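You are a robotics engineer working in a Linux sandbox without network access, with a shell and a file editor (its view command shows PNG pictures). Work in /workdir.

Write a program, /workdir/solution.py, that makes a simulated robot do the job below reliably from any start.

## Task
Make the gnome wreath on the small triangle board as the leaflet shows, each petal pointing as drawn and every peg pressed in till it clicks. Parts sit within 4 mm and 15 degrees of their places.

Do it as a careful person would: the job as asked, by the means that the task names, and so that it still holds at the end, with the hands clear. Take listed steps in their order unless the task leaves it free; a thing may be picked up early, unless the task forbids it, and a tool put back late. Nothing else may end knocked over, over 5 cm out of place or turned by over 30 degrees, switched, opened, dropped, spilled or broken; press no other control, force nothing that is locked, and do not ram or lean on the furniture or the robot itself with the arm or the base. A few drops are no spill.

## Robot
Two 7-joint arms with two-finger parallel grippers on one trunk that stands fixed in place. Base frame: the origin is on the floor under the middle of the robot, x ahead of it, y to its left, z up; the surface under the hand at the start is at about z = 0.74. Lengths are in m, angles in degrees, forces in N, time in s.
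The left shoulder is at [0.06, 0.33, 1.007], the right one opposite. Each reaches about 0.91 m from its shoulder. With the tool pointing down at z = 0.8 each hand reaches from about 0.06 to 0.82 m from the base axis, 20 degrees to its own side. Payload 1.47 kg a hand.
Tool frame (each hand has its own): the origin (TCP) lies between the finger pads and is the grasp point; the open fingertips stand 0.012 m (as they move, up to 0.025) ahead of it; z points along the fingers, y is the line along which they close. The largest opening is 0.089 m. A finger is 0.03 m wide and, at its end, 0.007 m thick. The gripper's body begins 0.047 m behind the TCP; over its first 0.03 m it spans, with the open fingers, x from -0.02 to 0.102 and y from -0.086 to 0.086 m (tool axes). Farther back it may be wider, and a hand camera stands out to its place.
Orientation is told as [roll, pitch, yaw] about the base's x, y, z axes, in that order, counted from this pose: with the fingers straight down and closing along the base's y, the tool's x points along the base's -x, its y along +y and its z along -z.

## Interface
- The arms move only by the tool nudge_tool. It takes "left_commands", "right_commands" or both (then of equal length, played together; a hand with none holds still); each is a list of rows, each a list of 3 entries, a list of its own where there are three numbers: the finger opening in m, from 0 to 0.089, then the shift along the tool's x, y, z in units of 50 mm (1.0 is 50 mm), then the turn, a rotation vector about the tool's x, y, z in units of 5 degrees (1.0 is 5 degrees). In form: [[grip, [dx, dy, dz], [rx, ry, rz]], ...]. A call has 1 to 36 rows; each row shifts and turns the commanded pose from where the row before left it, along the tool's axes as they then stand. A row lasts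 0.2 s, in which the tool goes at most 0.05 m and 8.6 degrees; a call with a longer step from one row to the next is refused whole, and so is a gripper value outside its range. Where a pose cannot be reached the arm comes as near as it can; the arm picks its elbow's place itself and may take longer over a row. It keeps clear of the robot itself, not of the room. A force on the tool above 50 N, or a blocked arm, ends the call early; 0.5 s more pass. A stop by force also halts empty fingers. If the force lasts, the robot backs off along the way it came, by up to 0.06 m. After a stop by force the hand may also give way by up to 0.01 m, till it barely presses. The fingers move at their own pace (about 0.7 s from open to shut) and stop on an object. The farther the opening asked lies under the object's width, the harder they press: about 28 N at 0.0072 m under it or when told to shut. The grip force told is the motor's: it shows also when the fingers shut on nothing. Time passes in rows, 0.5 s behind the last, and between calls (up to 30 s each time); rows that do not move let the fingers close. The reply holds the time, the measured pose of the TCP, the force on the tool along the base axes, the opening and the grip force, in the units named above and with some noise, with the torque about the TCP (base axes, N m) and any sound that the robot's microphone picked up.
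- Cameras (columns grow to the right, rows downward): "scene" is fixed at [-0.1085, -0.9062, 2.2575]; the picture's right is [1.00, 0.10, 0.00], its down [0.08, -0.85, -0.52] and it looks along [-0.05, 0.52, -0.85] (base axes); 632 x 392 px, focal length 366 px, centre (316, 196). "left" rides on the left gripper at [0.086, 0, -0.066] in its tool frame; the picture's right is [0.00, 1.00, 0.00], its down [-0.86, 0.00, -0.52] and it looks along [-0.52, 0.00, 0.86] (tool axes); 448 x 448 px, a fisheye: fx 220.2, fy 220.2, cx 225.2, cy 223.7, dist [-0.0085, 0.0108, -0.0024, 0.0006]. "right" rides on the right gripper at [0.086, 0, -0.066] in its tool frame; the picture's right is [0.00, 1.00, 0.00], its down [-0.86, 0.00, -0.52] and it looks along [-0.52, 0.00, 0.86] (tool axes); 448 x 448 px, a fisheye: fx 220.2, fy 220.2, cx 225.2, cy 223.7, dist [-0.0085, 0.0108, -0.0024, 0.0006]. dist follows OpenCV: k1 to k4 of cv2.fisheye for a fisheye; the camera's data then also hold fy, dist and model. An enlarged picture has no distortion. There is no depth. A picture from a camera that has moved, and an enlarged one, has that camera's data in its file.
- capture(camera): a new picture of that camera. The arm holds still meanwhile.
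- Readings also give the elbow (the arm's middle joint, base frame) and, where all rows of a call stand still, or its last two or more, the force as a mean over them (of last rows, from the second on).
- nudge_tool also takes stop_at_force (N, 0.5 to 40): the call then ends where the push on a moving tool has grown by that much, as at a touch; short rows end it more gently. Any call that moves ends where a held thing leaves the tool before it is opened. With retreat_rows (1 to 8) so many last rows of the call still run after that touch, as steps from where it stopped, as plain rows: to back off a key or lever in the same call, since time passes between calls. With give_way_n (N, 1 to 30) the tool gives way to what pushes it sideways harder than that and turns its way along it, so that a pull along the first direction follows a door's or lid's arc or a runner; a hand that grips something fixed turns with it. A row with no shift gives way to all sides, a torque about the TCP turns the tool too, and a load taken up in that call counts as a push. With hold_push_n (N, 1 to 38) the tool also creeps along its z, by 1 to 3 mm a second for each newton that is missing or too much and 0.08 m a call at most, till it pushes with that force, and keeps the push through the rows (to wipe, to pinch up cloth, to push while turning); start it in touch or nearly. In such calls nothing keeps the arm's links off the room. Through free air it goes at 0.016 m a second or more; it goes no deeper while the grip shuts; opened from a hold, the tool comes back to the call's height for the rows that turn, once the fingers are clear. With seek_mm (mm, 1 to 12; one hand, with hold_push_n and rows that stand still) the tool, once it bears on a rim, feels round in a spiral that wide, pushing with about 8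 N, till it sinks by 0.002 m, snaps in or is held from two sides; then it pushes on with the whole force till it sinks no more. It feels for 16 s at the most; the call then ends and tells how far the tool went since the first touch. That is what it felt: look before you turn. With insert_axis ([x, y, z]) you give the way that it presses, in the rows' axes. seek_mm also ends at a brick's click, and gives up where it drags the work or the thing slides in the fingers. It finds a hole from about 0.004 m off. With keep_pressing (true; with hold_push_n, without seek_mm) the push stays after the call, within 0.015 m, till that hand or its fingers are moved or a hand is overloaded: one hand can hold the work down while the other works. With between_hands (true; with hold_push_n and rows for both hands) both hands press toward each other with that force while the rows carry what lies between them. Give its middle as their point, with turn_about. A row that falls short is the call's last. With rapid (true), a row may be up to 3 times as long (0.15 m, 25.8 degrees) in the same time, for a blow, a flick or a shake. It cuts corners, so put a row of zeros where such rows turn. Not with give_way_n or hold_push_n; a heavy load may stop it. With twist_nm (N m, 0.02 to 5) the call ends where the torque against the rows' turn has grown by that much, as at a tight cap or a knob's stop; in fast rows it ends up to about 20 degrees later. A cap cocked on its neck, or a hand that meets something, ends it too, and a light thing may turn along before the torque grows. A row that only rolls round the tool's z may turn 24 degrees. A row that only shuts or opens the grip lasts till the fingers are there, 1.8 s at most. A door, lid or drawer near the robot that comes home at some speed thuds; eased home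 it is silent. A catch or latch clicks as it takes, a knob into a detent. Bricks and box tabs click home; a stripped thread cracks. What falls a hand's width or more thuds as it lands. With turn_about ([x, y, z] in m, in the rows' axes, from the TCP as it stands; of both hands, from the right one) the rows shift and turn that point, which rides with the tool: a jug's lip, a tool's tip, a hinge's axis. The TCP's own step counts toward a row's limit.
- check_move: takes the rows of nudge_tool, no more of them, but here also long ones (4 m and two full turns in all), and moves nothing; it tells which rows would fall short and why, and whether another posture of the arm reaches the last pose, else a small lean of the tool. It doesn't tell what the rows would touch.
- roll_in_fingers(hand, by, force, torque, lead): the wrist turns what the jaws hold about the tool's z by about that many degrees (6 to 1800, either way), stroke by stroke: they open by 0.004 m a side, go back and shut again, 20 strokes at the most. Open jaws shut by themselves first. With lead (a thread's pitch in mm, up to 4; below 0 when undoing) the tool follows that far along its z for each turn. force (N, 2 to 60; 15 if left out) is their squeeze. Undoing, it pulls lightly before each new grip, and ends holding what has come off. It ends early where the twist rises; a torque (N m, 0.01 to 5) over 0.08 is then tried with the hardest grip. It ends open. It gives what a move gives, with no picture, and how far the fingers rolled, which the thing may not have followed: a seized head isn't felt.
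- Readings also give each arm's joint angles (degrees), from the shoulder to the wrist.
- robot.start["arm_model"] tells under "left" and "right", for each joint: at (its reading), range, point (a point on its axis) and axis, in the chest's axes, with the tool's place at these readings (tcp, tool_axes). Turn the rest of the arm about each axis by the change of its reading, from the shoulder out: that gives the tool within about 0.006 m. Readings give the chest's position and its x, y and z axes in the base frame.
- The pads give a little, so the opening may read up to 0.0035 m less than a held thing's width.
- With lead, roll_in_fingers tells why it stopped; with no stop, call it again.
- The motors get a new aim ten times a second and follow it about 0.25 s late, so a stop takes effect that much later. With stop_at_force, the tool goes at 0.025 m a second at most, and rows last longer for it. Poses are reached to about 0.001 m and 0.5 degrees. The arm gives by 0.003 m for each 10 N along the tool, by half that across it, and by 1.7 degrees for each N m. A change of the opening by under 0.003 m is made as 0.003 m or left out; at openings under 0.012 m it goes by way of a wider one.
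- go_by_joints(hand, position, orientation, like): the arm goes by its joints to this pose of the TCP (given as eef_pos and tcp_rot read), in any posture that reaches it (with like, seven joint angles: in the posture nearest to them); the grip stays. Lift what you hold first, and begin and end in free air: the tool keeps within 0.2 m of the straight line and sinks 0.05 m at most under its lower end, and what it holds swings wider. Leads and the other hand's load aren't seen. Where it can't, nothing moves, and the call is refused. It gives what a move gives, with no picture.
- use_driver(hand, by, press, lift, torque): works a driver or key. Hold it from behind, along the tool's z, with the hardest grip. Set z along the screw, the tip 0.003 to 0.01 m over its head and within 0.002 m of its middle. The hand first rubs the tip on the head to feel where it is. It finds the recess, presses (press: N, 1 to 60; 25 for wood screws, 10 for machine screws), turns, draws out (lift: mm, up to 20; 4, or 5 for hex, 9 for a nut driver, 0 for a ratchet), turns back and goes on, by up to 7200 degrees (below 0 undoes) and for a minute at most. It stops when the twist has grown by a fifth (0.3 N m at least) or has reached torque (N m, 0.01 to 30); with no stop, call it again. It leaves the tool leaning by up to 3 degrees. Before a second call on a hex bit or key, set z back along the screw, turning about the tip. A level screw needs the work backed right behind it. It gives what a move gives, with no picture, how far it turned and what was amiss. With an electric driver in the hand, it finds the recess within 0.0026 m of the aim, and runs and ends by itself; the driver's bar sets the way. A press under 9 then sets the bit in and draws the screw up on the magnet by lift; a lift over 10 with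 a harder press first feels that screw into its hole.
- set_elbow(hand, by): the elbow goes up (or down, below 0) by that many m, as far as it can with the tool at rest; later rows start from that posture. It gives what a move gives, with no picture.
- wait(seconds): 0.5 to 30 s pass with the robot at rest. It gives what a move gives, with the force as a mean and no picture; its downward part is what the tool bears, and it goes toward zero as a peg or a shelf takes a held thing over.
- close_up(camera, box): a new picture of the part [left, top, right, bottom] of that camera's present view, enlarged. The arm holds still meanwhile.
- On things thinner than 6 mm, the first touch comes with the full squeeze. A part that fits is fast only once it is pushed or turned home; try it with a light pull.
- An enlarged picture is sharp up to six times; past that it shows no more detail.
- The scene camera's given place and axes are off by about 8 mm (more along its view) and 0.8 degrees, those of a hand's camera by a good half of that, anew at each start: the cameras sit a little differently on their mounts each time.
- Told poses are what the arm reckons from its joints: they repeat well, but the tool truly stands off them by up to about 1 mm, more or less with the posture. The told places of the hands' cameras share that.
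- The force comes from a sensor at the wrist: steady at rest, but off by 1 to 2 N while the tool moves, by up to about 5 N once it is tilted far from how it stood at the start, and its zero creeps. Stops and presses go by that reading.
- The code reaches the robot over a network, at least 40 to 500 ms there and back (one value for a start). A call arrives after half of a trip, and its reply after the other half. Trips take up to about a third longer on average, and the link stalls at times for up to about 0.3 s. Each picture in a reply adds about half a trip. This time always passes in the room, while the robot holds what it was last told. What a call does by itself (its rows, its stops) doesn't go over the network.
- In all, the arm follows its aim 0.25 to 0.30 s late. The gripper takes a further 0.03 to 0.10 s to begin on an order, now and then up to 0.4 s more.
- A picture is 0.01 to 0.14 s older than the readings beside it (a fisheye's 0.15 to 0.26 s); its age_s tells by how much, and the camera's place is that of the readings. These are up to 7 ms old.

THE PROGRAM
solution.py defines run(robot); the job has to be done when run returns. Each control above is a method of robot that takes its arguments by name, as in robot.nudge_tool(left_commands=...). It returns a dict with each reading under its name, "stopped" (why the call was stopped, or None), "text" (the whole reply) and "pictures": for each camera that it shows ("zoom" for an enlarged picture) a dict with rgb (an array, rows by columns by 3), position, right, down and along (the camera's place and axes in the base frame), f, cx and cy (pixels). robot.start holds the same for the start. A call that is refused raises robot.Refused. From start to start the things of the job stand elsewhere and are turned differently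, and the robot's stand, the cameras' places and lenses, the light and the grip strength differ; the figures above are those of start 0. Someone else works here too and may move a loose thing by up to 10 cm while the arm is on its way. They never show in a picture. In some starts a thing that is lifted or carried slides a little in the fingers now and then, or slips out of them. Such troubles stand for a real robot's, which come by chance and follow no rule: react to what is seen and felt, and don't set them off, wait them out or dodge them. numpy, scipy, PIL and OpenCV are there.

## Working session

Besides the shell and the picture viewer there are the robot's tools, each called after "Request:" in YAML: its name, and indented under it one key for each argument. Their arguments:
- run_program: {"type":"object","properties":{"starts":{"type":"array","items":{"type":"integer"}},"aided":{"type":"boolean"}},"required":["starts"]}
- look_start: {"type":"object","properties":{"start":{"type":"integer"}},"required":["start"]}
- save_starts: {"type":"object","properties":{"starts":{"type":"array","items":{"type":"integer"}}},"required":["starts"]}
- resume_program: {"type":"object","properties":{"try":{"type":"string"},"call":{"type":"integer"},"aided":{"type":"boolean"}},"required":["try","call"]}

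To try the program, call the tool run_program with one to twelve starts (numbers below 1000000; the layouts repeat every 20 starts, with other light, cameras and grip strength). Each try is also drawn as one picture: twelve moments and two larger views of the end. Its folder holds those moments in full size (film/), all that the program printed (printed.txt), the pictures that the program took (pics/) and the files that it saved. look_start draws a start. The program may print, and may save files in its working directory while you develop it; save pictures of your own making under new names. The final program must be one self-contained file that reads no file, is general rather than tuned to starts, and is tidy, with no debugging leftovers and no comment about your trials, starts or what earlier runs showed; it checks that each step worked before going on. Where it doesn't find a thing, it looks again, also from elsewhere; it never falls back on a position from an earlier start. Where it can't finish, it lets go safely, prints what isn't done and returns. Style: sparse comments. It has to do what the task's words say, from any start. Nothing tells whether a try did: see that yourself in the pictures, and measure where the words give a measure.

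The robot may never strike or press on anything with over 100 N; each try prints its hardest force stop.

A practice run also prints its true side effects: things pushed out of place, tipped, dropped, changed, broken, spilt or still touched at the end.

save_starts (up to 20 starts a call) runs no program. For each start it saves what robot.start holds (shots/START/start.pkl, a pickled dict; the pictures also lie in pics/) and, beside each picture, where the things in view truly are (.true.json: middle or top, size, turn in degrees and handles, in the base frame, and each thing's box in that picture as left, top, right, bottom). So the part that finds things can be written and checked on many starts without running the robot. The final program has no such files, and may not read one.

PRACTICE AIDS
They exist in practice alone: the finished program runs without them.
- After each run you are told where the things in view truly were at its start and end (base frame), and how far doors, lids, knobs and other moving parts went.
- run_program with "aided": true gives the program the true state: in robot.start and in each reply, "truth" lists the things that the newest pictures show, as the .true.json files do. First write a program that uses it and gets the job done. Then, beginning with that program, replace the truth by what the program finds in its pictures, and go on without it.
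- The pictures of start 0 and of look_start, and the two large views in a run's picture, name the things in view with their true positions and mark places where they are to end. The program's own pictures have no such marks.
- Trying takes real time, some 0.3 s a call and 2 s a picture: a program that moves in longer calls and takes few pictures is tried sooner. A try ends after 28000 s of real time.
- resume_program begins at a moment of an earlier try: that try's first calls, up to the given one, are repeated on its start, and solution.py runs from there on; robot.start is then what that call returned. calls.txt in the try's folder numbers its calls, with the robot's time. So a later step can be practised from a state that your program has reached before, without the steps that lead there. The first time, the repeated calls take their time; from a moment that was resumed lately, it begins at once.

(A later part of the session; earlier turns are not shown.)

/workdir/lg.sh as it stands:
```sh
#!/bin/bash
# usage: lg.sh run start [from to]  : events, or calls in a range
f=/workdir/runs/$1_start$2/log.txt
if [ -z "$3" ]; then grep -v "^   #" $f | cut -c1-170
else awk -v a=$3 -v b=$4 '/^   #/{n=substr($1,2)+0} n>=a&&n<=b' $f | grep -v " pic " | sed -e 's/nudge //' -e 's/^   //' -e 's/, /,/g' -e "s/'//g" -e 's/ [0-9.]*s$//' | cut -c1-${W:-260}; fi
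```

Request:
run_program:
  starts: [0,1,4,12,18,10]

```text
start 0: the program ran to its end; ended at 891 s after 490 calls; force stops 0; side effects: gn red4 is still touched; picture: runs/017_start0/film.png
truly, at the start (base frame, m): white peg petal middle [0.343, -0.216, 0.768], turned -81.0 degrees; white peg petal middle [0.409, -0.3, 0.782], turned -90.0 degrees; white peg petal middle [0.463, -0.3, 0.782], turned -90.0 degrees; white peg petal middle [0.517, -0.3, 0.782], turned -90.0 degrees; white peg petal middle [0.571, -0.3, 0.782], turned -90.0 degrees; white peg petal middle [0.667, -0.236, 0.761], turned 121.0 degrees; white peg petal middle [0.382, -0.407, 0.782], turned -90.0 degrees; white peg petal middle [0.436, -0.407, 0.782], turned -90.0 degrees; white peg petal middle [0.49, -0.407, 0.782], turned -90.0 degrees; white peg petal middle [0.544, -0.407, 0.782], turned -90.0 degrees; white peg petal middle [0.598, -0.407, 0.782], turned -90.0 degrees; red peg petal middle [0.37, 0.37, 0.782], turned -90.0 degrees; red peg petal middle [0.43, 0.37, 0.782], turned -90.0 degrees; red peg petal middle [0.49, 0.37, 0.782], turned -90.0 degrees; red peg petal middle [0.55, 0.37, 0.782], turned -90.0 degrees; red peg petal middle [0.665, 0.361, 0.761], turned -66.0 degrees
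truly, at the end (base frame, m): white peg petal middle [0.331, -0.232, 0.768], turned -78.0 degrees; white peg petal middle [0.4, -0.314, 0.782], turned -89.0 degrees; white peg petal middle [0.455, -0.31, 0.783], turned -87.0 degrees; white peg petal middle [0.509, -0.308, 0.782], turned -88.0 degrees; white peg petal middle [0.563, -0.305, 0.782], turned -88.0 degrees; white peg petal middle [0.659, -0.236, 0.761], turned 129.0 degrees; white peg petal middle [0.379, -0.421, 0.782], turned -88.0 degrees; white peg petal middle [0.433, -0.418, 0.782], turned -88.0 degrees; white peg petal middle [0.487, -0.416, 0.782], turned -88.0 degrees; white peg petal middle [0.541, -0.413, 0.782], turned -88.0 degrees; white peg petal middle [0.595, -0.41, 0.782], turned -88.0 degrees; red peg petal middle [0.516, 0.101, 0.752], turned -66.0 degrees; red peg petal middle [0.391, -0.12, 0.766], turned -157.0 degrees; red peg petal middle [0.363, -0.012, 0.78], turned -63.0 degrees; red peg petal middle [0.544, 0.078, 0.768], turned -81.0 degrees; red peg petal middle [0.661, 0.337, 0.924], turned -79.0 degrees
#228 the red petal didn't click in; trying again
#257 the red petal slipped out; trying again
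#275 the red petal isn't where it was; trying again
#338 the red petal didn't click in; trying again
#400 the red petal didn't click in; trying again
#487 the left hand didn't get where it was sent; trying again
#488 the left hand didn't get where it was sent; trying again
#489 the left hand didn't get where it was sent; trying again
#490 the left hand didn't get where it was sent; trying again
too many setbacks

start 1: the program ran to its end; ended at 1746 s after 712 calls; force stops 0; side effects: none; picture: runs/017_start1/film.png
truly, at the start (base frame, m): white peg petal middle [0.355, -0.3, 0.782], turned -90.0 degrees; white peg petal middle [0.409, -0.3, 0.782], turned -90.0 degrees; white peg petal middle [0.463, -0.3, 0.782], turned -90.0 degrees; white peg petal middle [0.517, -0.3, 0.782], turned -90.0 degrees; white peg petal middle [0.571, -0.3, 0.782], turned -90.0 degrees; white peg petal middle [0.694, -0.328, 0.743], turned -39.0 degrees; white peg petal middle [0.382, -0.407, 0.782], turned -90.0 degrees; white peg petal middle [0.436, -0.407, 0.782], turned -90.0 degrees; white peg petal middle [0.49, -0.407, 0.782], turned -90.0 degrees; white peg petal middle [0.544, -0.407, 0.782], turned -90.0 degrees; white peg petal middle [0.598, -0.407, 0.782], turned -90.0 degrees; red peg petal middle [0.37, 0.37, 0.782], turned -90.0 degrees; red peg petal middle [0.43, 0.37, 0.782], turned -90.0 degrees; red peg petal middle [0.49, 0.37, 0.782], turned -90.0 degrees; red peg petal middle [0.55, 0.37, 0.782], turned -90.0 degrees; red peg petal middle [0.61, 0.37, 0.782], turned -90.0 degrees
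truly, at the end (base frame, m): white peg petal middle [0.356, -0.3, 0.782], turned -91.0 degrees; white peg petal middle [0.41, -0.3, 0.782], turned -91.0 degrees; white peg petal middle [0.464, -0.3, 0.782], turned -91.0 degrees; white peg petal middle [0.518, -0.3, 0.782], turned -91.0 degrees; white peg petal middle [0.572, -0.3, 0.782], turned -91.0 degrees; white peg petal middle [0.694, -0.328, 0.743], turned -39.0 degrees; white peg petal middle [0.383, -0.407, 0.782], turned -91.0 degrees; white peg petal middle [0.437, -0.407, 0.782], turned -91.0 degrees; white peg petal middle [0.491, -0.407, 0.782], turned -91.0 degrees; white peg petal middle [0.545, -0.407, 0.782], turned -91.0 degrees; white peg petal middle [0.599, -0.407, 0.782], turned -91.0 degrees; red peg petal middle [0.525, 0.072, 0.781], turned -90.0 degrees; red peg petal middle [0.503, 0.112, 0.781], turned -90.0 degrees; red peg petal middle [0.487, 0.392, 0.768], turned -98.0 degrees; red peg petal middle [0.551, 0.37, 0.782], turned -91.0 degrees; red peg petal middle [0.472, 0.071, 0.781], turned -79.0 degrees
#323 the right hand met something on its way in; trying again
#406 the red petal slipped out; trying again
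#474 the red petal didn't click in; trying again
#542 the right hand met something on its way in; trying again
#563 the red petal didn't click in; trying again
#671 the left hand met something on its way in; trying again
#712 no grasp fits a red petal; trying again
#712 no grasp fits a red petal; trying again
#712 no grasp fits a red petal; trying again
too many setbacks

start 4: the program ran to its end; ended at 1508 s after 693 calls; force stops 0; side effects: none; picture: runs/017_start4/film.png
truly, at the start (base frame, m): white peg petal middle [0.255, -0.3, 0.782], turned -90.0 degrees; white peg petal middle [0.309, -0.3, 0.782], turned -90.0 degrees; white peg petal middle [0.599, -0.399, 0.759], turned -114.0 degrees; white peg petal middle [0.417, -0.3, 0.782], turned -90.0 degrees; white peg petal middle [0.471, -0.3, 0.782], turned -90.0 degrees; white peg petal middle [0.579, -0.251, 0.761], turned 148.0 degrees; white peg petal middle [0.282, -0.407, 0.782], turned -90.0 degrees; white peg petal middle [0.336, -0.407, 0.782], turned -90.0 degrees; white peg petal middle [0.39, -0.407, 0.782], turned -90.0 degrees; white peg petal middle [0.444, -0.407, 0.782], turned -90.0 degrees; white peg petal middle [0.498, -0.407, 0.782], turned -90.0 degrees; red peg petal middle [0.27, 0.37, 0.782], turned -90.0 degrees; red peg petal middle [0.33, 0.37, 0.782], turned -90.0 degrees; red peg petal middle [0.39, 0.37, 0.782], turned -90.0 degrees; red peg petal middle [0.45, 0.37, 0.782], turned -90.0 degrees; red peg petal middle [0.581, 0.403, 0.757], turned 67.0 degrees
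truly, at the end (base frame, m): white peg petal middle [0.255, -0.3, 0.782], turned -90.0 degrees; white peg petal middle [0.309, -0.3, 0.782], turned -91.0 degrees; white peg petal middle [0.599, -0.399, 0.759], turned -114.0 degrees; white peg petal middle [0.417, -0.3, 0.782], turned -91.0 degrees; white peg petal middle [0.471, -0.3, 0.782], turned -91.0 degrees; white peg petal middle [0.579, -0.251, 0.761], turned 148.0 degrees; white peg petal middle [0.282, -0.407, 0.782], turned -90.0 degrees; white peg petal middle [0.336, -0.407, 0.782], turned -91.0 degrees; white peg petal middle [0.39, -0.407, 0.782], turned -91.0 degrees; white peg petal middle [0.444, -0.407, 0.782], turned -91.0 degrees; white peg petal middle [0.498, -0.407, 0.782], turned -91.0 degrees; red peg petal middle [0.27, 0.37, 0.782], turned -90.0 degrees; red peg petal middle [0.424, 0.078, 0.781], turned -90.0 degrees; red peg petal middle [0.377, 0.078, 0.781], turned -89.0 degrees; red peg petal middle [0.401, 0.118, 0.781], turned -90.0 degrees; red peg petal middle [0.581, 0.403, 0.757], turned 67.0 degrees
#271 the right hand met something on its way in; trying again
#285 the right hand met something on its way in; trying again
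#299 the right hand met something on its way in; trying again
#313 the right hand met something on its way in; trying again
#539 the left hand met something on its way in; trying again

start 12: the program ran to its end; ended at 968 s after 453 calls; force stops 0; side effects: none; picture: runs/017_start12/film.png
truly, at the start (base frame, m): white peg petal middle [0.305, -0.25, 0.782], turned -90.0 degrees; white peg petal middle [0.359, -0.25, 0.782], turned -90.0 degrees; white peg petal middle [0.413, -0.25, 0.782], turned -90.0 degrees; white peg petal middle [0.433, -0.153, 0.768], turned -167.0 degrees; white peg petal middle [0.521, -0.25, 0.782], turned -90.0 degrees; white peg petal middle [0.654, -0.358, 0.757], turned 65.0 degrees; white peg petal middle [0.332, -0.357, 0.782], turned -90.0 degrees; white peg petal middle [0.386, -0.357, 0.782], turned -90.0 degrees; white peg petal middle [0.44, -0.357, 0.782], turned -90.0 degrees; white peg petal middle [0.494, -0.357, 0.782], turned -90.0 degrees; white peg petal middle [0.548, -0.357, 0.782], turned -90.0 degrees; red peg petal middle [0.32, 0.42, 0.782], turned -90.0 degrees; red peg petal middle [0.38, 0.42, 0.782], turned -90.0 degrees; red peg petal middle [0.44, 0.42, 0.782], turned -90.0 degrees; red peg petal middle [0.5, 0.42, 0.782], turned -90.0 degrees; red peg petal middle [0.604, 0.423, 0.761], turned -40.0 degrees
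truly, at the end (base frame, m): white peg petal middle [0.305, -0.25, 0.782], turned -91.0 degrees; white peg petal middle [0.359, -0.25, 0.782], turned -91.0 degrees; white peg petal middle [0.413, -0.25, 0.782], turned -91.0 degrees; white peg petal middle [0.433, -0.152, 0.768], turned -167.0 degrees; white peg petal middle [0.521, -0.25, 0.782], turned -91.0 degrees; white peg petal middle [0.654, -0.358, 0.757], turned 65.0 degrees; white peg petal middle [0.332, -0.357, 0.782], turned -91.0 degrees; white peg petal middle [0.386, -0.357, 0.782], turned -91.0 degrees; white peg petal middle [0.44, -0.357, 0.782], turned -91.0 degrees; white peg petal middle [0.494, -0.357, 0.782], turned -91.0 degrees; white peg petal middle [0.548, -0.357, 0.782], turned -91.0 degrees; red peg petal middle [0.32, 0.42, 0.782], turned -90.0 degrees; red peg petal middle [0.67, 0.268, 0.743], turned 75.0 degrees; red peg petal middle [0.462, 0.174, 0.781], turned -89.0 degrees; red peg petal middle [0.439, 0.133, 0.781], turned -90.0 degrees; red peg petal middle [0.605, 0.423, 0.761], turned -40.0 degrees
#197 the left hand met something on its way in; trying again
#210 the left hand met something on its way in; trying again
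#223 the left hand met something on its way in; trying again
#236 the left hand met something on its way in; trying again
#335 the red petal didn't click in; trying again
#399 the fingers didn't close on the red petal as meant; trying again
#417 the fingers didn't close on the red petal as meant; trying again
#435 the fingers didn't close on the red petal as meant; trying again
#453 the fingers didn't close on the red petal as meant; trying again
too many setbacks

start 18: the program ran to its end; ended at 867 s after 418 calls; force stops 0; side effects: gn red1 is still touched; picture: runs/017_start18/film.png
truly, at the start (base frame, m): white peg petal middle [0.255, -0.4, 0.782], turned -90.0 degrees; white peg petal middle [0.309, -0.4, 0.782], turned -90.0 degrees; white peg petal middle [0.363, -0.4, 0.782], turned -90.0 degrees; white peg petal middle [0.438, -0.32, 0.753], turned -27.0 degrees; white peg petal middle [0.343, -0.307, 0.768], turned 177.0 degrees; white peg petal middle [0.581, -0.465, 0.757], turned -101.0 degrees; white peg petal middle [0.282, -0.507, 0.782], turned -90.0 degrees; white peg petal middle [0.336, -0.507, 0.782], turned -90.0 degrees; white peg petal middle [0.39, -0.507, 0.782], turned -90.0 degrees; white peg petal middle [0.444, -0.507, 0.782], turned -90.0 degrees; white peg petal middle [0.498, -0.427, 0.753], turned 31.0 degrees; red peg petal middle [0.27, 0.27, 0.782], turned -90.0 degrees; red peg petal middle [0.33, 0.27, 0.782], turned -90.0 degrees; red peg petal middle [0.39, 0.27, 0.782], turned -90.0 degrees; red peg petal middle [0.45, 0.27, 0.782], turned -90.0 degrees; red peg petal middle [0.543, 0.271, 0.768], turned -111.0 degrees
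truly, at the end (base frame, m): white peg petal middle [0.256, -0.401, 0.782], turned -90.0 degrees; white peg petal middle [0.31, -0.401, 0.782], turned -90.0 degrees; white peg petal middle [0.364, -0.401, 0.782], turned -90.0 degrees; white peg petal middle [0.439, -0.321, 0.753], turned -28.0 degrees; white peg petal middle [0.343, -0.308, 0.768], turned 177.0 degrees; white peg petal middle [0.582, -0.466, 0.757], turned -100.0 degrees; white peg petal middle [0.283, -0.508, 0.782], turned -90.0 degrees; white peg petal middle [0.337, -0.508, 0.782], turned -90.0 degrees; white peg petal middle [0.391, -0.508, 0.782], turned -90.0 degrees; white peg petal middle [0.445, -0.508, 0.782], turned -90.0 degrees; white peg petal middle [0.499, -0.428, 0.753], turned 31.0 degrees; red peg petal middle [0.271, 0.269, 0.782], turned -90.0 degrees; red peg petal middle [0.431, 0.009, 0.963], turned -59.0 degrees; red peg petal middle [0.39, -0.03, 0.781], turned -91.0 degrees; red peg petal middle [0.411, 0.01, 0.781], turned -89.0 degrees; red peg petal middle [0.544, 0.27, 0.768], turned -111.0 degrees
#228 the red petal didn't click in; trying again
#297 the right hand met something on its way in; trying again
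#310 the right hand met something on its way in; trying again
#323 the right hand met something on its way in; trying again
#336 the right hand met something on its way in; trying again
#370 the fingers didn't close on the red petal as meant; trying again
#386 the fingers didn't close on the red petal as meant; trying again
#402 the fingers didn't close on the red petal as meant; trying again
#418 the fingers didn't close on the red petal as meant; trying again
too many setbacks

start 10: the program ran to its end; ended at 542 s after 283 calls; force stops 0; side effects: none; picture: runs/017_start10/film.png
truly, at the start (base frame, m): white peg petal middle [0.255, -0.4, 0.782], turned -90.0 degrees; white peg petal middle [0.309, -0.4, 0.782], turned -90.0 degrees; white peg petal middle [0.363, -0.4, 0.782], turned -90.0 degrees; white peg petal middle [0.33, -0.311, 0.769], turned 164.0 degrees; white peg petal middle [0.471, -0.4, 0.782], turned -90.0 degrees; white peg petal middle [0.547, -0.33, 0.761], turned 143.0 degrees; white peg petal middle [0.282, -0.507, 0.782], turned -90.0 degrees; white peg petal middle [0.336, -0.507, 0.782], turned -90.0 degrees; white peg petal middle [0.39, -0.507, 0.782], turned -90.0 degrees; white peg petal middle [0.444, -0.507, 0.782], turned -90.0 degrees; white peg petal middle [0.555, -0.496, 0.768], turned -28.0 degrees; red peg petal middle [0.27, 0.27, 0.782], turned -90.0 degrees; red peg petal middle [0.33, 0.27, 0.782], turned -90.0 degrees; red peg petal middle [0.39, 0.27, 0.782], turned -90.0 degrees; red peg petal middle [0.45, 0.27, 0.782], turned -90.0 degrees; red peg petal middle [0.609, 0.261, 0.743], turned -113.0 degrees
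truly, at the end (base frame, m): white peg petal middle [0.256, -0.401, 0.782], turned -90.0 degrees; white peg petal middle [0.31, -0.401, 0.782], turned -90.0 degrees; white peg petal middle [0.364, -0.401, 0.782], turned -91.0 degrees; white peg petal middle [0.331, -0.312, 0.768], turned 164.0 degrees; white peg petal middle [0.472, -0.401, 0.782], turned -91.0 degrees; white peg petal middle [0.548, -0.331, 0.761], turned 143.0 degrees; white peg petal middle [0.283, -0.508, 0.782], turned -90.0 degrees; white peg petal middle [0.337, -0.508, 0.782], turned -91.0 degrees; white peg petal middle [0.391, -0.508, 0.782], turned -91.0 degrees; white peg petal middle [0.445, -0.508, 0.782], turned -91.0 degrees; white peg petal middle [0.556, -0.498, 0.768], turned -28.0 degrees; red peg petal middle [0.271, 0.269, 0.782], turned -90.0 degrees; red peg petal middle [0.424, -0.028, 0.78], turned -84.0 degrees; red peg petal middle [0.403, 0.01, 0.781], turned -89.0 degrees; red peg petal middle [0.381, -0.03, 0.781], turned -90.0 degrees; red peg petal middle [0.609, 0.261, 0.743], turned -113.0 degrees
#258 the red petal didn't click in; trying again
#283 no grasp fits a red petal; trying again
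#283 no grasp fits a red petal; trying again
#283 no grasp fits a red petal; trying again
#283 no grasp fits a red petal; trying again
#283 no grasp fits a red petal; trying again
#283 no grasp fits a red petal; trying again
#283 no grasp fits a red petal; trying again
#283 no grasp fits a red petal; trying again
too many setbacks
```

```bash
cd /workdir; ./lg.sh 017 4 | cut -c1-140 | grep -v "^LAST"
```

```text
STOCK 14 20 [] [ 0.3892 -0.0028  0.7621] [('white petal', [0.44, 0.5, 0.77]), ('white petal', [0.17, 0.11, 0.76]), ('white petal', [0.19, 0.
=== FILL brim [0.0, 0.0, 0.0]
PICK brim racked [0.445 0.268 0.775] left p0 w31/47 at[0, 0, 11] z[0.0, 0.0, -1.0] tilt 0 skew 0
INSPECT 0.60 w19.5 [0.9, 0.0, 0.1] mm [0, 0, 0] deg
PRESS left tilt 0 goal [ 0.3877 -0.0028  0.7971]
BOARD 0.80 [0.2, -0.9, -0.0] mm [0, 0, 0] deg
=== FILL nose [0.0, -43.0, 0.0]
EXAMINE nose [0.313 0.136 0.766] True [0.0, -0.6, -0.5] mm [-1, -3, -2] deg
PICK nose loose [0.313 0.136 0.766] left p0 w41/57 at[0, 3, 15] z[0.0, 0.5, -0.9] tilt 32 skew 0
INSPECT 0.78 w24.8 [0.1, 1.1, 0.7] mm [-3, 0, -4] deg
PRESS left tilt 30 goal [ 0.3894 -0.0565  0.7986]
BOARD 0.67 [-6.3, 7.5, -0.0] mm [0, 0, 1] deg
=== FILL red petal [23.0, 75.0, 0.0]
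PICK red petal racked [0.45  0.371 0.782] left p0 w17/33 at[-5, 0, 6] z[0.0, 0.0, -1.0] tilt 0 skew 0
INSPECT 0.65 w13.2 [0.7, 0.0, -1.0] mm [0, 0, 0] deg
PRESS left tilt 0 goal [0.405  0.0751 0.792 ]
BOARD 0.81 [-0.2, -0.5, -0.0] mm [0, 0, 0] deg
=== FILL red petal [0.0, 35.0, 0.0]
PICK red petal racked [0.39  0.371 0.782] left p0 w17/33 at[-2, 0, 6] z[0.0, 0.0, -1.0] tilt 0 skew 0
INSPECT 0.62 w16.0 [1.2, 0.0, -1.1] mm [0, 0, 0] deg
PRESS left tilt 0 goal [0.3825 0.0372 0.7918]
BOARD 0.77 [-0.2, 0.3, -0.0] mm [0, 0, 0] deg
=== FILL red petal [46.0, 35.0, 0.0]
PICK red petal racked [0.329 0.371 0.782] left p0 w17/33 at[-2, 0, 6] z[0.0, 0.0, -1.0] tilt 0 skew 0
INSPECT 0.60 w15.5 [-0.0, 0.0, 0.4] mm [0, 0, 0] deg
PRESS left tilt 0 goal [0.4283 0.0378 0.7932]
BOARD 0.73 [-0.9, 0.4, -0.0] mm [0, 0, 0] deg
=== FILL pompom [0.0, 182.0, 0.0]
EXAMINE pompom [0.619 0.22  0.757] True [0.5, 0.5, -0.7] mm [-7, 12, -1] deg
PICK pompom loose [0.619 0.22  0.757] left p1 w38/54 at[4, -4, 26] z[0.7, -0.7, 0.3] tilt 8 skew 0
INSPECT 0.70 w20.8 [-1.1, 1.2, 0.6] mm [1, -6, -2] deg
HANDOVER from left p0 w38/54 at[2, 1, 14] z[0.2, 0.1, -1.0] tilts 45 45
!! the right hand met something on its way in; trying again
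INSPECT 0.73 w20.8 [-0.1, -0.5, 0.0] mm [13, 0, -4] deg
HANDOVER from left p0 w38/54 at[-2, -1, 14] z[-0.2, -0.1, -1.0] tilts 59 59
!! the right hand met something on its way in; trying again
INSPECT 0.66 w20.8 [-0.1, -0.4, 0.2] mm [-6, 0, 0] deg
HANDOVER from left p0 w38/54 at[0, 0, 14] z[0.0, 0.0, -1.0] tilts 50 50
!! the right hand met something on its way in; trying again
INSPECT 0.71 w20.8 [0.0, -0.2, -0.3] mm [4, 0, -1] deg
HANDOVER from left p0 w38/54 at[1, 2, 14] z[0.1, 0.2, -1.0] tilts 56 56
!! the right hand met something on its way in; trying again
INSPECT 0.65 w20.8 [0.2, -0.0, 0.3] mm [0, 0, 0] deg
HANDOVER from left p0 w38/54 at[-2, -2, 19] z[-0.4, -0.4, -0.9] tilts 52 52
LOOKFOR pompom [ 0.417 -0.018  0.76 ] 1
EXAMINE pompom [ 0.417 -0.018  0.76 ] False [0.0, 0.0, 0.0] mm [0, 0, 0] deg
LOOKFOR pompom [ 0.435 -0.11   0.774] 0
EXAMINE pompom [ 0.435 -0.11   0.774] False [0.0, 0.0, 0.0] mm [0, 0, 0] deg
LOOKFOR pompom [ 0.435 -0.11   0.773] 0
LOOKFOR pompom [ 0.435 -0.11   0.773] 0
LOOKFOR pompom [ 0.435 -0.11   0.773] 0
LOOKFOR pompom [ 0.435 -0.11   0.773] 1
LOOKFOR pompom [ 0.435 -0.11   0.773] 0
EXAMINE pompom [ 0.435 -0.11   0.773] False [0.0, 0.0, 0.0] mm [0, 0, 0] deg
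LOOKFOR pompom [ 0.443 -0.109  0.782] 1
LOOKFOR pompom [ 0.435 -0.11   0.773] 0
EXAMINE pompom [ 0.435 -0.11   0.773] False [0.0, 0.0, 0.0] mm [0, 0, 0] deg
LOOKFOR pompom [ 0.446 -0.112  0.767] 1
LOOKFOR pompom [ 0.435 -0.11   0.773] 0
EXAMINE pompom [ 0.435 -0.11   0.773] False [0.0, 0.0, 0.0] mm [0, 0, 0] deg
LOOKFOR pompom [ 0.441 -0.11   0.783] 1
EXAMINE pompom [ 0.435 -0.11   0.774] True [-0.2, 0.1, -0.2] mm [0, 2, 1] deg
PICK pompom loose [ 0.435 -0.11   0.774] right p1 w38/54 at[6, 0, 22] z[1.0, -0.0, -0.3] tilt 6 skew 0
INSPECT 0.57 w21.2 [2.4, 1.4, -2.1] mm [1, 8, -2] deg
HANDOVER from right p1 w38/54 at[0, -3, 34] z[-0.0, -0.3, 1.0] tilts 55 55
!! the left hand met something on its way in; trying again
INSPECT 0.55 w21.2 [0.2, 0.7, -0.0] mm [1, 0, -1] deg
HANDOVER from right p1 w38/54 at[-4, -6, 31] z[-0.4, -0.6, 0.7] tilts 62 62
INSPECT 0.67 w20.4 [-3.5, 2.5, 1.6] mm [-11, 4, 13] deg
HANDOVER from left p0 w38/54 at[0, 0, 14] z[0.0, 0.0, -1.0] tilts 66 66
LOOKFOR pompom [ 0.42  -0.019  0.76 ] 1
EXAMINE pompom [ 0.42  -0.019  0.76 ] False [0.0, 0.0, 0.0] mm [0, 0, 0] deg
EXAMINE pompom [0.4   0.044 0.792] True [-18.3, 29.2, 20.5] mm [102, 58, 7] deg
PICK pompom loose [0.4   0.044 0.792] left p1 w38/54 at[6, 0, 24] z[1.0, -0.0, -0.0] tilt 3 skew 0
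INSPECT 0.55 w21.2 [9.1, -1.0, 18.1] mm [11, 57, 0] deg
HANDOVER from left p1 w38/54 at[-2, -8, 29] z[-0.2, -0.8, 0.5] tilts 71 71
INSPECT 0.57 w20.8 [-6.6, -2.2, -6.6] mm [-3, 23, -5] deg
HANDOVER from right p0 w38/54 at[-2, 1, 14] z[-0.2, 0.1, -1.0] tilts 69 69
INSPECT 0.72 w21.2 [4.5, -2.9, 4.0] mm [6, 19, 7] deg
PRESS left tilt 7 goal [0.3832 0.1792 0.8041]
BOARD 0.86 [-1.3, 0.2, -0.0] mm [0, 0, 0] deg
=== FILL snowflake [0.0, 0.0, 35.0]
EXAMINE snowflake [0.577 0.276 0.755] True [0.4, 0.1, -0.4] mm [0, 0, 0] deg
PICK snowflake loose [0.577 0.276 0.755] left p0 w14/30 at[0, 0, 5] z[0.0, 0.0, -1.0] tilt 0 skew 0
INSPECT 0.73 w13.7 [-1.4, 0.0, 0.3] mm [0, 1, 0] deg
PRESS left tilt 0 goal [0.3807 0.0023 0.8279]
BOARD 0.83 [-3.6, 1.4, -0.0] mm [0, 0, -1] deg
```

```bash
cd /workdir && for s in 0 1 4 10 12 18; do echo "-- $s"; grep -E "hold_push|FILL|pop" runs/017_start$s/log.txt | sed -e 's/, /,/g' -e "s/'//g" -e "s/insert_axis: \[[^]]*\]//" -e 's/q \[[^]]*\] e [0-9.]*//' -e 's/nudge //' -e 's/the [a-z]* tool went since the first touch/went/' -e 's/,stopped in row.*//' -e 's/hold_push_n: //' -e 's/seek_mm: //' -e 's/^ *//' | cut -c1-175 | head -16; done
```

```text
-- 0
=== FILL brim [0.0,0.0,0.0]
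#125 204.9 l 3 {28,5,} [0.4961,0.0033,0.7964] [0.0,-0.1,-179.6] F [-0.2,0.0,0.8] w 0.0319  {went: [0.0065,0.0065,-0.0012],heard: snap
=== FILL nose [0.0,-43.0,0.0]
#149 255.2 l 3 {28,5,} [0.4968,-0.0399,0.7959] [0.7,-0.1,89.8] F [-0.3,0.6,0.4] w 0.0391  {went: [-0.0006,0.0004,-0.0013],heard: snap
=== FILL red petal [23.0,75.0,0.0]
#173 299.4 l 3 {28,5,} [0.5189,0.0746,0.7923] [0.2,-0.9,90.3] F [-1.6,0.8,2.2] w 0.0173  {went: [-0.0008,-0.0009,-0.0018],heard: snap
=== FILL red petal [0.0,35.0,0.0]
#197 343.9 l 3 {28,5,} [0.4958,0.0353,0.7894] [0.5,-1.9,89.1] F [-0.5,0.8,0.4] w 0.0177  {went: [-0.001,-0.0034,-0.0045],heard: snap
=== FILL red petal [46.0,35.0,0.0]
#221 401.6 l 3 {28,5,} [0.5378,0.035,0.7919] [-0.8,4.7,90.1] F [4.2,-5.8,8.2] w 0.0177  {went: [-0.0049,-0.0054,-0.0015]}   47.0s
#227 411.3 l 5 {38} [0.5422,0.0315,0.8094] [0.1,-0.1,90.2] F [-17.3,10.8,39.2] w 0.0  {heard: snap,pop}   4.7s
#331 621.6 l 3 {28,5,} [0.5389,0.0415,0.7776] [0.5,0.1,90.7] F [-0.5,0.5,1.2] w 0.0131  {went: [-0.0045,0.0022,-0.0151]
#337 630.0 l 5 {38} [0.5469,0.026,0.7901] [-1.3,0.3,90.6] F [2.4,-5.3,11.8] w 0.0     3.3s
#386 715.0 l 10  [0.4198,-0.0005,0.9699] [55.3,4.0,177.0] F [0.1,-0.7,0.4] w 0.0173  {heard: pop,pop}   7.3s
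#393 745.8 l 3 {28,5,} [0.5394,0.0379,0.7939] [-4.1,5.0,87.8] F [-1.2,-3.3,9.0] w 0.0173  {went: [-0.0054,0.0024,-0.0001]}   52.7s
#399 754.7 l 5 {38} [0.5433,0.0299,0.7863] [-0.4,-0.5,88.4] F [-5.9,2.0,17.1] w 0.0     3.2s
-- 1
=== FILL brim [0.0,0.0,0.0]
#153 324.7 r 3 {28,5,} [0.4564,-0.0036,0.7993] [0.4,0.1,0.4] F [-1.4,-1.6,2.0] w 0.0319  {went: [-0.0004,-0.001,-0.0008],heard: snap
=== FILL nose [0.0,-43.0,0.0]
#371 892.3 l 3 {28,5,} [0.4893,-0.0471,0.7957] [-0.6,0.5,89.8] F [-0.9,0.6,1.5] w 0.0408  {went: [-0.0009,0.0001,-0.0014],heard: snap
=== FILL red petal [23.0,75.0,0.0]
#395 948.9 l 3 {28,5,} [0.5125,0.067,0.7925] [0.4,-3.2,90.0] F [-0.9,0.3,0.6] w 0.0168  {went: [-0.0006,-0.0003,-0.0012],heard: snap
=== FILL red petal [0.0,35.0,0.0]
#438 1062.1 l 3 {28,5,} [0.4908,0.0273,0.7917] [-0.5,2.2,91.4] F [2.6,1.0,7.0] w 0.0175  {went: [0.0005,-0.007,-0.0021]}   50.1s
#444 1073.6 l 5 {38} [0.4882,0.0247,0.8098] [0.0,-0.2,91.4] F [-16.5,13.2,39.3] w 0.0  {heard: snap}   7.0s
=== FILL red petal [46.0,35.0,0.0]
#467 1141.0 l 3 {28,5,} [0.5324,0.0316,0.7894] [-0.5,3.8,87.8] F [-2.8,-6.3,9.1] w 0.018  {went: [-0.0058,0.0019,-0.0013]}   50.2s
#473 1152.2 l 5 {38} [0.5384,0.0225,0.8202] [0.0,0.5,87.9] F [-15.8,12.3,37.0] w 0.0     5.3s
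#556 1364.0 r 3 {28,5,} [0.5265,0.0333,0.7953] [0.1,-1.2,-90.9] F [-3.0,-6.5,9.6] w 0.0175  {went: [-0.0089,0.005,-0.0009]}   33.9s
#562 1375.5 r 5 {38} [0.537,0.0259,0.8208] [0.2,-0.5,-90.6] F [-11.6,-9.7,37.4] w 0.0     5.4s
#685 1684.7 l 3 {28,5,} [0.5255,0.0323,0.7914] [-0.5,-2.2,90.3] F [-1.0,0.2,0.2] w 0.018  {went: [-0.0009,-0.0009,-0.0018],heard: snap
=== FILL pompom [0.0,182.0,0.0]
-- 4
=== FILL brim [0.0,0.0,0.0]
#123 202.4 l 3 {28,5,} [0.3822,0.003,0.7969] [0.1,0.1,-179.6] F [0.0,1.5,0.9] w 0.0319  {went: [-0.0066,0.0067,-0.0011],heard: snap
=== FILL nose [0.0,-43.0,0.0]
#160 290.4 l 3 {28,5,} [0.383,-0.0488,0.7983] [-0.2,-31.1,86.6] F [0.2,0.5,1.0] w 0.0403  {went: [-0.0008,0.001,-0.0085],heard: snap
=== FILL red petal [23.0,75.0,0.0]
#184 333.1 l 3 {28,5,} [0.4056,0.074,0.792] [0.4,-1.7,90.4] F [-1.0,1.2,2.2] w 0.0168  {went: [-0.0006,-0.0004,-0.0011],heard: snap
=== FILL red petal [0.0,35.0,0.0]
#208 376.0 l 3 {28,5,} [0.382,0.0354,0.7891] [-0.3,-2.5,91.0] F [-0.7,1.7,1.7] w 0.0176  {went: [-0.001,-0.0018,-0.0037],heard: snap
#209 377.4 l 3  [0.3829,0.0347,0.7889] [-0.3,-2.5,91.0] F [0.2,0.4,-0.1] w 0.0279  {heard: pop}   2.8s
=== FILL red petal [46.0,35.0,0.0]
#234 424.8 l 3 {28,5,} [0.4277,0.0366,0.7914] [0.0,-1.7,90.7] F [-0.5,1.7,0.6] w 0.0176  {went: [-0.0011,-0.0024,-0.0012],heard: snap
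=== FILL pompom [0.0,182.0,0.0]
#654 1432.1 l 3 {28,5,} [0.383,0.1798,0.7997] [7.6,-8.7,111.8] F [-0.4,-0.7,6.2] w 0.0357  {went: [0.0015,0.0011,-0.0155],heard: snap
=== FILL snowflake [0.0,0.0,35.0]
#690 1500.6 l 3 {28,5,} [0.3772,0.0037,0.8273] [0.2,-1.0,90.0] F [-0.3,1.2,2.0] w 0.0137  {went: [0.0002,0.0003,-0.0008],heard: snap
-- 10
=== FILL brim [0.0,0.0,0.0]
#124 222.7 l 3 {28,5,} [0.3888,-0.1029,0.7971] [0.0,0.0,179.9] F [-0.3,0.7,0.4] w 0.0319  {went: [-0.0003,0.001,-0.0011],heard: snap
=== FILL nose [0.0,-43.0,0.0]
#178 338.7 r 3 {28,5,} [0.3893,-0.1453,0.7965] [0.3,-7.7,84.8] F [1.1,0.2,0.2] w 0.0401  {went: [-0.0012,-0.0008,-0.0025],heard: snap
=== FILL red petal [23.0,75.0,0.0]
#203 388.6 l 3 {28,5,} [0.4111,-0.0309,0.7928] [-0.1,-0.7,90.1] F [-0.6,1.4,1.1] w 0.0175  {went: [-0.0003,-0.001,-0.0018],heard: snap
=== FILL red petal [0.0,35.0,0.0]
#227 431.5 l 3 {28,5,} [0.3879,-0.0686,0.7923] [-0.1,2.6,90.1] F [-0.5,0.5,0.3] w 0.018  {went: [-0.0009,-0.0034,-0.0016],heard: snap
=== FILL red petal [46.0,35.0,0.0]
#251 490.6 l 3 {28,5,} [0.4256,-0.0687,0.7891] [0.6,-4.2,89.6] F [4.4,-1.4,5.7] w 0.0173  {went: [-0.0092,-0.0025,-0.0041]}   44.1s
#257 499.7 l 5 {38} [0.4347,-0.0757,0.82] [0.2,0.8,89.5] F [-13.1,15.4,38.5] w 0.0     4.7s
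-- 12
=== FILL brim [0.0,0.0,0.0]
#125 242.7 l 3 {28,5,} [0.4364,0.047,0.7977] [-0.1,0.3,-179.9] F [0.5,0.5,1.2] w 0.0318  {went: [-0.0004,-0.0002,-0.0008],heard: snap
=== FILL nose [0.0,-43.0,0.0]
#150 304.6 l 3 {28,5,} [0.4373,0.008,0.796] [-0.4,-14.9,-92.8] F [-0.6,1.0,0.7] w 0.0392  {went: [-0.0016,0.0014,-0.0084],heard: snap
=== FILL red petal [23.0,75.0,0.0]
#174 359.3 l 3 {28,5,} [0.4604,0.1195,0.7918] [0.3,-4.3,89.9] F [-1.2,0.0,1.9] w 0.0168  {went: [-0.0001,0.0012,-0.001],heard: snap
=== FILL red petal [0.0,35.0,0.0]
#303 663.8 r 3 {28,5,} [0.4369,0.0801,0.7945] [0.0,0.8,-89.9] F [-0.5,-1.0,0.6] w 0.0171  {went: [-0.0013,-0.0057,-0.011],heard: snap
=== FILL red petal [46.0,35.0,0.0]
#328 730.9 l 3 {28,5,} [0.4855,0.0956,0.7914] [0.3,0.0,89.4] F [-5.7,0.4,9.2] w 0.0178  {went: [0.0028,0.0101,-0.0011]}   50.7s
#334 741.4 l 5 {38} [0.4829,0.0774,0.8199] [-0.3,0.4,89.3] F [-15.8,11.6,40.0] w 0.0     5.8s
-- 18
=== FILL brim [0.0,0.0,0.0]
#124 232.8 l 3 {28,5,} [0.3904,-0.1027,0.796] [-0.2,0.1,-180.0] F [0.2,0.0,0.9] w 0.032  {went: [0.0,0.0001,-0.0008],heard: snap
=== FILL nose [0.0,-43.0,0.0]
#149 286.9 l 3 {28,5,} [0.3906,-0.1507,0.795] [-0.4,-15.7,89.3] F [0.0,-0.8,1.4] w 0.0412  {went: [-0.0006,0.0004,-0.0015],heard: snap
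=== FILL red petal [23.0,75.0,0.0]
#173 331.5 l 3 {28,5,} [0.4132,-0.0319,0.7924] [-0.1,0.6,90.6] F [0.3,-0.3,1.1] w 0.0172  {went: [-0.0002,-0.0009,-0.0008],heard: snap
=== FILL red petal [0.0,35.0,0.0]
#197 376.4 l 3 {28,5,} [0.3903,-0.0705,0.7911] [0.4,-0.5,89.9] F [-0.3,-0.4,0.9] w 0.0184  {went: [-0.0007,-0.0018,-0.0021],heard: snap
=== FILL red petal [46.0,35.0,0.0]
#221 425.6 l 3 {28,5,} [0.4345,-0.0676,0.7894] [1.2,-2.9,89.9] F [0.7,-1.6,1.1] w 0.0176  {went: [-0.0017,-0.0013,-0.0046]
#227 434.1 l 5 {38} [0.4372,-0.0764,0.8199] [-0.1,0.9,89.7] F [-11.8,13.1,36.4] w 0.0     4.0s
```

```bash
cd /workdir && cat > lg2.sh <<'EOF'
#!/bin/bash
# compact calls: lg2.sh run start from to
W=400 ./lg.sh $1 $2 $3 $4 | sed -e "s/insert_axis: \[[^]]*\]//" -e 's/ e [0-9.]* */ /' -e 's/the [a-z]* tool went since the first touch/went/' -e 's/stop_at_force: /sf/' -e 's/hold_push_n: /push/' -e 's/seek_mm: /seek/' -e 's/hand out of reach,approached as far as the arm can/OOR/' -e 's/\[0\.\([0-9]\)/[.\1/g' -e 's/,0\.\([0-9]\)/,.\1/g' -e 's/-0\./-./g' -e 's/w 0\./w./' | { if [ -z "$Q" ]; then sed -e 's/q \[[^]]*\]//'; else cat; fi; } | cut -c1-${C:-190}
EOF
chmod +x lg2.sh
./lg2.sh 017 4 206 211; echo; ./lg2.sh 017 4 266 272;  echo; ./lg2.sh 017 4 322 331; echo; ./lg2.sh 017 12 194 197; echo; ./lg2.sh 017 12 393 400 ; echo; Q=1 C=330 ./lg2.sh 017 0 484 488
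```

```text
#206 370.0 l 3  [.3826,.0372,.8307] [.0,.2,90.6] F [.3,.4,.3] w.016  
#207 371.6 l 5 {sf8} [.3825,.0372,.8057] [.1,.6,90.6] F [.1,.2,.0] w.016  
#208 376.0 l 3 {push28,seek5,} [.382,.0354,.7891] [-.3,-2.5,91.0] F [-.7,1.7,1.7] w.0176  {went: [-.001,-.0018,-.0037],heard: snap,stopped in row 3 (left hand): it sank and bears again,or is
#209 377.4 l 3  [.3829,.0347,.7889] [-.3,-2.5,91.0] F [.2,.4,-.1] w.0279  {heard: pop}  
#210 378.6 l 3  [.383,.032,.8495] [-.3,-2.5,91.0] F [.2,.3,.0] w.0279  {heard: snap}  
=== FILL red petal [46.0,35.0,.0]
#211 380.3 l 6  [.3827,.0296,.899] [-.3,-2.5,91.0] F [.4,-.1,.0] w.0279  
PICK red petal racked [.329 0.371 0.782] left p0 w17/33 at[-2,0,6] z[.0,.0,-1.0] tilt 0 skew 0

#266 498.1 r 13  [.4205,-.1378,1.1025] [-45.7,1.7,-178.4] F [-1.3,.1,.7] w.0548  
#267 499.9 r 6  [.4216,-.046,1.0115] [-45.7,1.9,-178.3] F [-1.4,.3,.9] w.0548  
#268 502.0 r 9 {sf8} [.4227,-.0291,.9962] [-46.1,1.9,-178.3] F [-1.1,-.6,2.0] w.0552  {stopped in row 8 (right hand): "the force on the tool changed by as much as was asked (hand on the othe
#269 504.0 r 7  [.4202,-.1512,1.1142] [-45.7,2.1,-178.6] F [-1.4,.5,.9] w.0548  
#270 507.2 r 13  [.3564,-.5402,1.0514] [.0,.1,-90.4] F [-.1,-.4,-.2] w.0548  
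#271 508.5 go_by r 0  [.3603,-.5399,1.05] [.0,-.2,-89.9] F [.5,-.2,.1] w.0548  
!! the right hand met something on its way in; trying again
#272 511.9 l 14  [.4212,.0025,.9676] [54.8,4.1,177.0] F [.2,.0,-.1] w.0208  

#322 668.7 l 24  [.4161,.0121,.9825] [37.1,-40.7,-139.3] F [.1,-.1,-.2] w.0208  
#323 671.5 r 11  [.4159,-.1527,1.0878] [-48.9,22.5,-161.5] F [-1.1,.1,.6] w.0548  
#324 673.3 r 6  [.4167,-.049,1.0086] [-49.1,22.6,-161.7] F [-1.5,.1,.8] w.0548  
#325 675.4 r 8 {sf8} [.4173,-.0187,.9862] [-49.3,22.9,-161.8] F [-2.9,-3.2,4.7] w.0556  
#326 681.4 r 3  [.4156,-.0197,.9886] [-48.8,23.7,-160.5] F [-9.6,-8.1,10.1] w.0275  
#327 682.8 l 3  [.4192,.0183,.9757] [35.5,-41.2,-137.3] F [9.2,8.4,-14.9] w.0508  {heard: thud}  
#328 684.0 l 3  [.4152,.0587,1.0188] [36.7,-40.7,-138.9] F [.4,-.4,-.1] w.05  
#329 685.5 l 4  [.4153,.1393,1.0796] [36.8,-40.6,-138.9] F [.5,-.2,-.5] w.05  
#330 690.1 l 20  [.3607,.5391,1.05] [-.2,.1,89.8] F [.7,-.1,-.2] w.05  
#331 694.5 r 19  [.4166,-.0162,.9081] [.0,.5,-10.1] F [.2,-.6,.1] w.0888  

#194 401.0 l 17  [.4365,.0797,.8903] [.3,.9,90.0] F [.1,-.1,.3] w.0168  
BOARD 0.78 [.4,1.6,-.0] mm [0,0,0] deg
#196 403.0 l 3  [.4374,.0799,.8293] [.1,.7,90.0] F [.0,.0,.4] w.0199  
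#197 404.6 l 5 {sf8} [.4376,.0805,.821] [.1,.7,90.1] F [-.2,.3,.9] w.0213  {stopped in row 4 (left hand): "the force on the tool changed by as much as was asked; the commanded pose now lies 
!! the left hand met something on its way in; trying again

EXAMINE red petal [.441 0.156 0.812] True [.5,-8.9,20.1] mm [-41,-161,-68] deg
PICK red petal loose [.441 0.156 0.812] left p1 w6/22 at[0,0,-2] z[.0,.0,1.0] tilt 5 skew 0
#394 864.8 l 18  [.4608,.1949,.9254] [2.1,-5.7,167.8] F [.0,-.2,.2] w.022  
LAST 0.49 [-2.2,-.3,.0] mm [0,0,3] deg
#396 866.6 l 2  [.455,.1933,.8853] [2.0,-5.5,170.4] F [.1,.1,.4] w.022  
#397 868.7 l 6 {sf8} [.4518,.1934,.8558] [2.0,-5.6,170.4] F [.1,.0,.5] w.022  
#398 870.3 l 3  [.4519,.1934,.856] [2.0,-5.5,170.4] F [.1,-.1,.5] w.0  
#399 872.2 l 3  [.4519,.1934,.856] [2.0,-5.5,170.4] F [.1,.0,.4] w.022  
!! the fingers didnt close on the red petal as meant; trying again
#400 874.2 l 6  [.4569,.1947,.9056] [2.0,-5.5,170.4] F [.1,-.3,.4] w.022  

#484 884.0 l 5 {sf12} [.6713,.3105,.7888] [-33.7,-9.1,-45.8] F [.3,-.2,.3] w.0127 q [-5,61,-5,53,30,90,115] 
#485 885.6 l 5 {sf12} [.6886,.3112,.807] [-33.7,-9.1,-45.8] F [.1,-.1,.1] w.0127 q [-6,68,-4,39,29,97,119] 
#486 887.5 l 6  [.6885,.311,.8556] [-33.8,-9.1,-45.8] F [.1,-.3,.1] w.0127 q [-7,67,-4,33,29,103,122] 
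#487 888.6 l 21  [.6871,.3101,.8951] [-33.4,-9.4,-46.2] F [.2,-.4,.0] w.0127 q [-11,67,9,26,18,107,127] {left OOR: row 2 (row 2: the arm is stretched; short by 0.03 m and 0.0 degrees)}  SHORT
!! the left hand didnt get where it was sent; trying again
#488 889.5 l 20  [.686,.3098,.905] [-33.3,-9.5,-46.1] F [.1,-.2,.6] w.0127 q [-11,68,10,23,18,109,128] {left OOR: row 1 (row 1: the arm is stretched; short by 0.022 m and 0.0 degrees)}  SHORT
!! the left hand didnt get where it was sent; trying again
```

```bash
cd /workdir && ./lg.sh 017 12 | grep -v "^LAST" | sed -n '12,60p' | cut -c1-125; ./lg.sh 017 18 | grep -v "^LAST" | tail -32 | cut -c1-125
```

```text
=== FILL red petal [23.0, 75.0, 0.0]
PICK red petal racked [0.439 0.422 0.783] left p0 w17/33 at[-5, 0, 6] z[0.0, 0.0, -1.0] tilt 0 skew 0
INSPECT 0.59 w14.3 [2.6, -0.0, -0.8] mm [0, 3, 0] deg
PRESS left tilt 3 goal [0.4606 0.1185 0.792 ]
BOARD 0.82 [-0.6, 0.3, -0.0] mm [0, 0, 0] deg
=== FILL red petal [0.0, 35.0, 0.0]
PICK red petal racked [0.499 0.421 0.783] left p0 w17/33 at[-2, 0, 6] z[0.0, 0.0, -1.0] tilt 0 skew 0
INSPECT 0.50 w16.8 [-1.8, -0.0, -2.5] mm [0, -1, 0] deg
PRESS left tilt 0 goal [0.437  0.0793 0.7909]
BOARD 0.78 [0.4, 1.6, -0.0] mm [0, 0, 0] deg
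!! the left hand met something on its way in; trying again
INSPECT 0.58 w21.3 [-0.7, -0.0, 1.6] mm [0, -1, 0] deg
PRESS left tilt 2 goal [0.4373 0.0808 0.7926]
BOARD 0.80 [-0.2, 0.6, -0.0] mm [0, 0, 0] deg
!! the left hand met something on its way in; trying again
INSPECT 0.60 w21.3 [-0.3, 0.0, -0.2] mm [0, 0, 0] deg
PRESS left tilt 1 goal [0.4371 0.0809 0.7924]
BOARD 0.79 [-0.1, 0.2, -0.0] mm [0, 0, 0] deg
!! the left hand met something on its way in; trying again
INSPECT 0.59 w20.6 [-0.1, 0.0, 0.2] mm [0, 0, 0] deg
PRESS left tilt 1 goal [0.437  0.081  0.7926]
BOARD 0.78 [-0.1, 0.3, -0.0] mm [0, 0, 0] deg
!! the left hand met something on its way in; trying again
INSPECT 0.57 w20.6 [0.0, 0.0, -0.3] mm [0, 0, 0] deg
HANDOVER from left p1 w11/27 at[41, 3, 30] z[-0.9, 0.3, -0.4] tilts 33 33
INSPECT 0.62 w5.3 [-2.7, -3.4, 1.5] mm [-2, -2, 4] deg
HANDOVER from right p1 w6/22 at[0, 0, -2] z[0.0, 0.0, 1.0] tilts 60 60
INSPECT 0.68 w5.9 [-1.2, -0.0, -1.9] mm [0, 3, 0] deg
HANDOVER from left p0 w17/33 at[-2, 0, 6] z[0.0, 0.0, -1.0] tilts 89 89
INSPECT 0.52 w18.9 [-1.6, -0.0, -1.3] mm [0, 0, 0] deg
PRESS right tilt 0 goal [0.437  0.084  0.7932]
BOARD 0.78 [1.0, 0.1, -0.0] mm [0, 0, 0] deg
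=== FILL red petal [46.0, 35.0, 0.0]
PICK red petal racked [0.379 0.421 0.783] left p0 w17/33 at[-2, 0, 6] z[0.0, 0.0, -1.0] tilt 0 skew 0
INSPECT 0.58 w16.1 [3.4, -0.0, -0.8] mm [0, 0, 0] deg
PRESS left tilt 0 goal [0.4839 0.0866 0.7927]
BOARD 0.72 [-2.1, -1.2, -0.0] mm [0, 0, 0] deg
TAMP
!! the red petal didn't click in; trying again
LOOKFOR red petal [0.482 0.122 0.782] 2
EXAMINE red petal [0.482 0.122 0.782] False [0.0, 0.0, 0.0] mm [0, 0, 0] deg
EXAMINE red petal [0.488 0.131 0.799] True [-0.2, -0.1, -0.1] mm [0, -1, 0] deg
PICK red petal loose [0.488 0.131 0.799] left p2 w17/33 at[-5, 0, 10] z[-0.7, 0.0, 0.7] tilt 4 skew 0
SETDOWN left red petal
EXAMINE red petal [0.441 0.156 0.812] True [0.5, -8.9, 20.1] mm [-41, -161, -68] deg
PICK red petal loose [0.441 0.156 0.812] left p1 w6/22 at[0, 0, -2] z[0.0, 0.0, 1.0] tilt 5 skew 0
!! the fingers didn't close on the red petal as meant; trying again
EXAMINE red petal [0.44  0.154 0.811] True [-2.0, -2.2, 0.9] mm [2, -3, 0] deg
PICK red petal loose [0.44  0.154 0.811] left p1 w6/22 at[0, 0, -2] z[0.0, 0.0, 1.0] tilt 3 skew 0
INSPECT 0.63 w5.2 [0.6, -4.3, -0.5] mm [-1, 1, 1] deg
HANDOVER from left p0 w17/33 at[-2, 0, 6] z[0.0, 0.0, -1.0] tilts 68 68
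INSPECT 0.58 w18.4 [2.3, 0.0, 4.5] mm [0, 2, 0] deg
PRESS right tilt 2 goal [ 0.4356 -0.0715  0.7976]
BOARD 0.80 [-0.4, 1.0, -0.0] mm [0, 0, 0] deg
!! the right hand met something on its way in; trying again
INSPECT 0.58 w18.0 [0.5, 0.0, -0.4] mm [0, 0, 0] deg
PRESS right tilt 2 goal [ 0.4351 -0.0709  0.7972]
BOARD 0.79 [-0.2, -0.2, 0.0] mm [0, 0, 0] deg
!! the right hand met something on its way in; trying again
INSPECT 0.58 w18.0 [0.5, -0.0, 0.2] mm [0, 0, 0] deg
PRESS right tilt 2 goal [ 0.4349 -0.0716  0.7975]
BOARD 0.77 [0.2, 0.2, -0.0] mm [0, 0, 0] deg
!! the right hand met something on its way in; trying again
INSPECT 0.58 w18.0 [0.0, 0.0, -0.1] mm [0, 0, 0] deg
PRESS right tilt 1 goal [ 0.4351 -0.0715  0.7973]
BOARD 0.77 [-0.4, -0.4, 0.0] mm [0, 0, 0] deg
!! the right hand met something on its way in; trying again
INSPECT 0.57 w17.6 [0.4, -0.0, -0.5] mm [0, 0, 0] deg
HANDOVER from right p1 w11/27 at[48, -10, 33] z[-0.2, -1.0, -0.1] tilts 42 42
INSPECT 0.65 w5.2 [-2.3, 2.2, -2.1] mm [1, -4, 0] deg
HANDOVER from left p1 w6/22 at[0, 0, -2] z[0.0, 0.0, 1.0] tilts 52 52
!! the fingers didn't close on the red petal as meant; trying again
INSPECT 0.59 w5.2 [-0.3, 0.0, 0.6] mm [0, 0, 0] deg
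HANDOVER from left p1 w6/22 at[0, 0, -2] z[0.0, 0.0, 1.0] tilts 53 53
!! the fingers didn't close on the red petal as meant; trying again
INSPECT 0.63 w5.2 [0.1, 0.2, 0.6] mm [0, 1, 0] deg
HANDOVER from left p1 w6/22 at[0, 0, -2] z[0.0, 0.0, 1.0] tilts 53 53
!! the fingers didn't close on the red petal as meant; trying again
INSPECT 0.59 w5.2 [-0.4, -0.1, 0.1] mm [0, 0, 0] deg
HANDOVER from left p1 w6/22 at[0, 0, -2] z[0.0, 0.0, 1.0] tilts 53 53
!! the fingers didn't close on the red petal as meant; trying again
```

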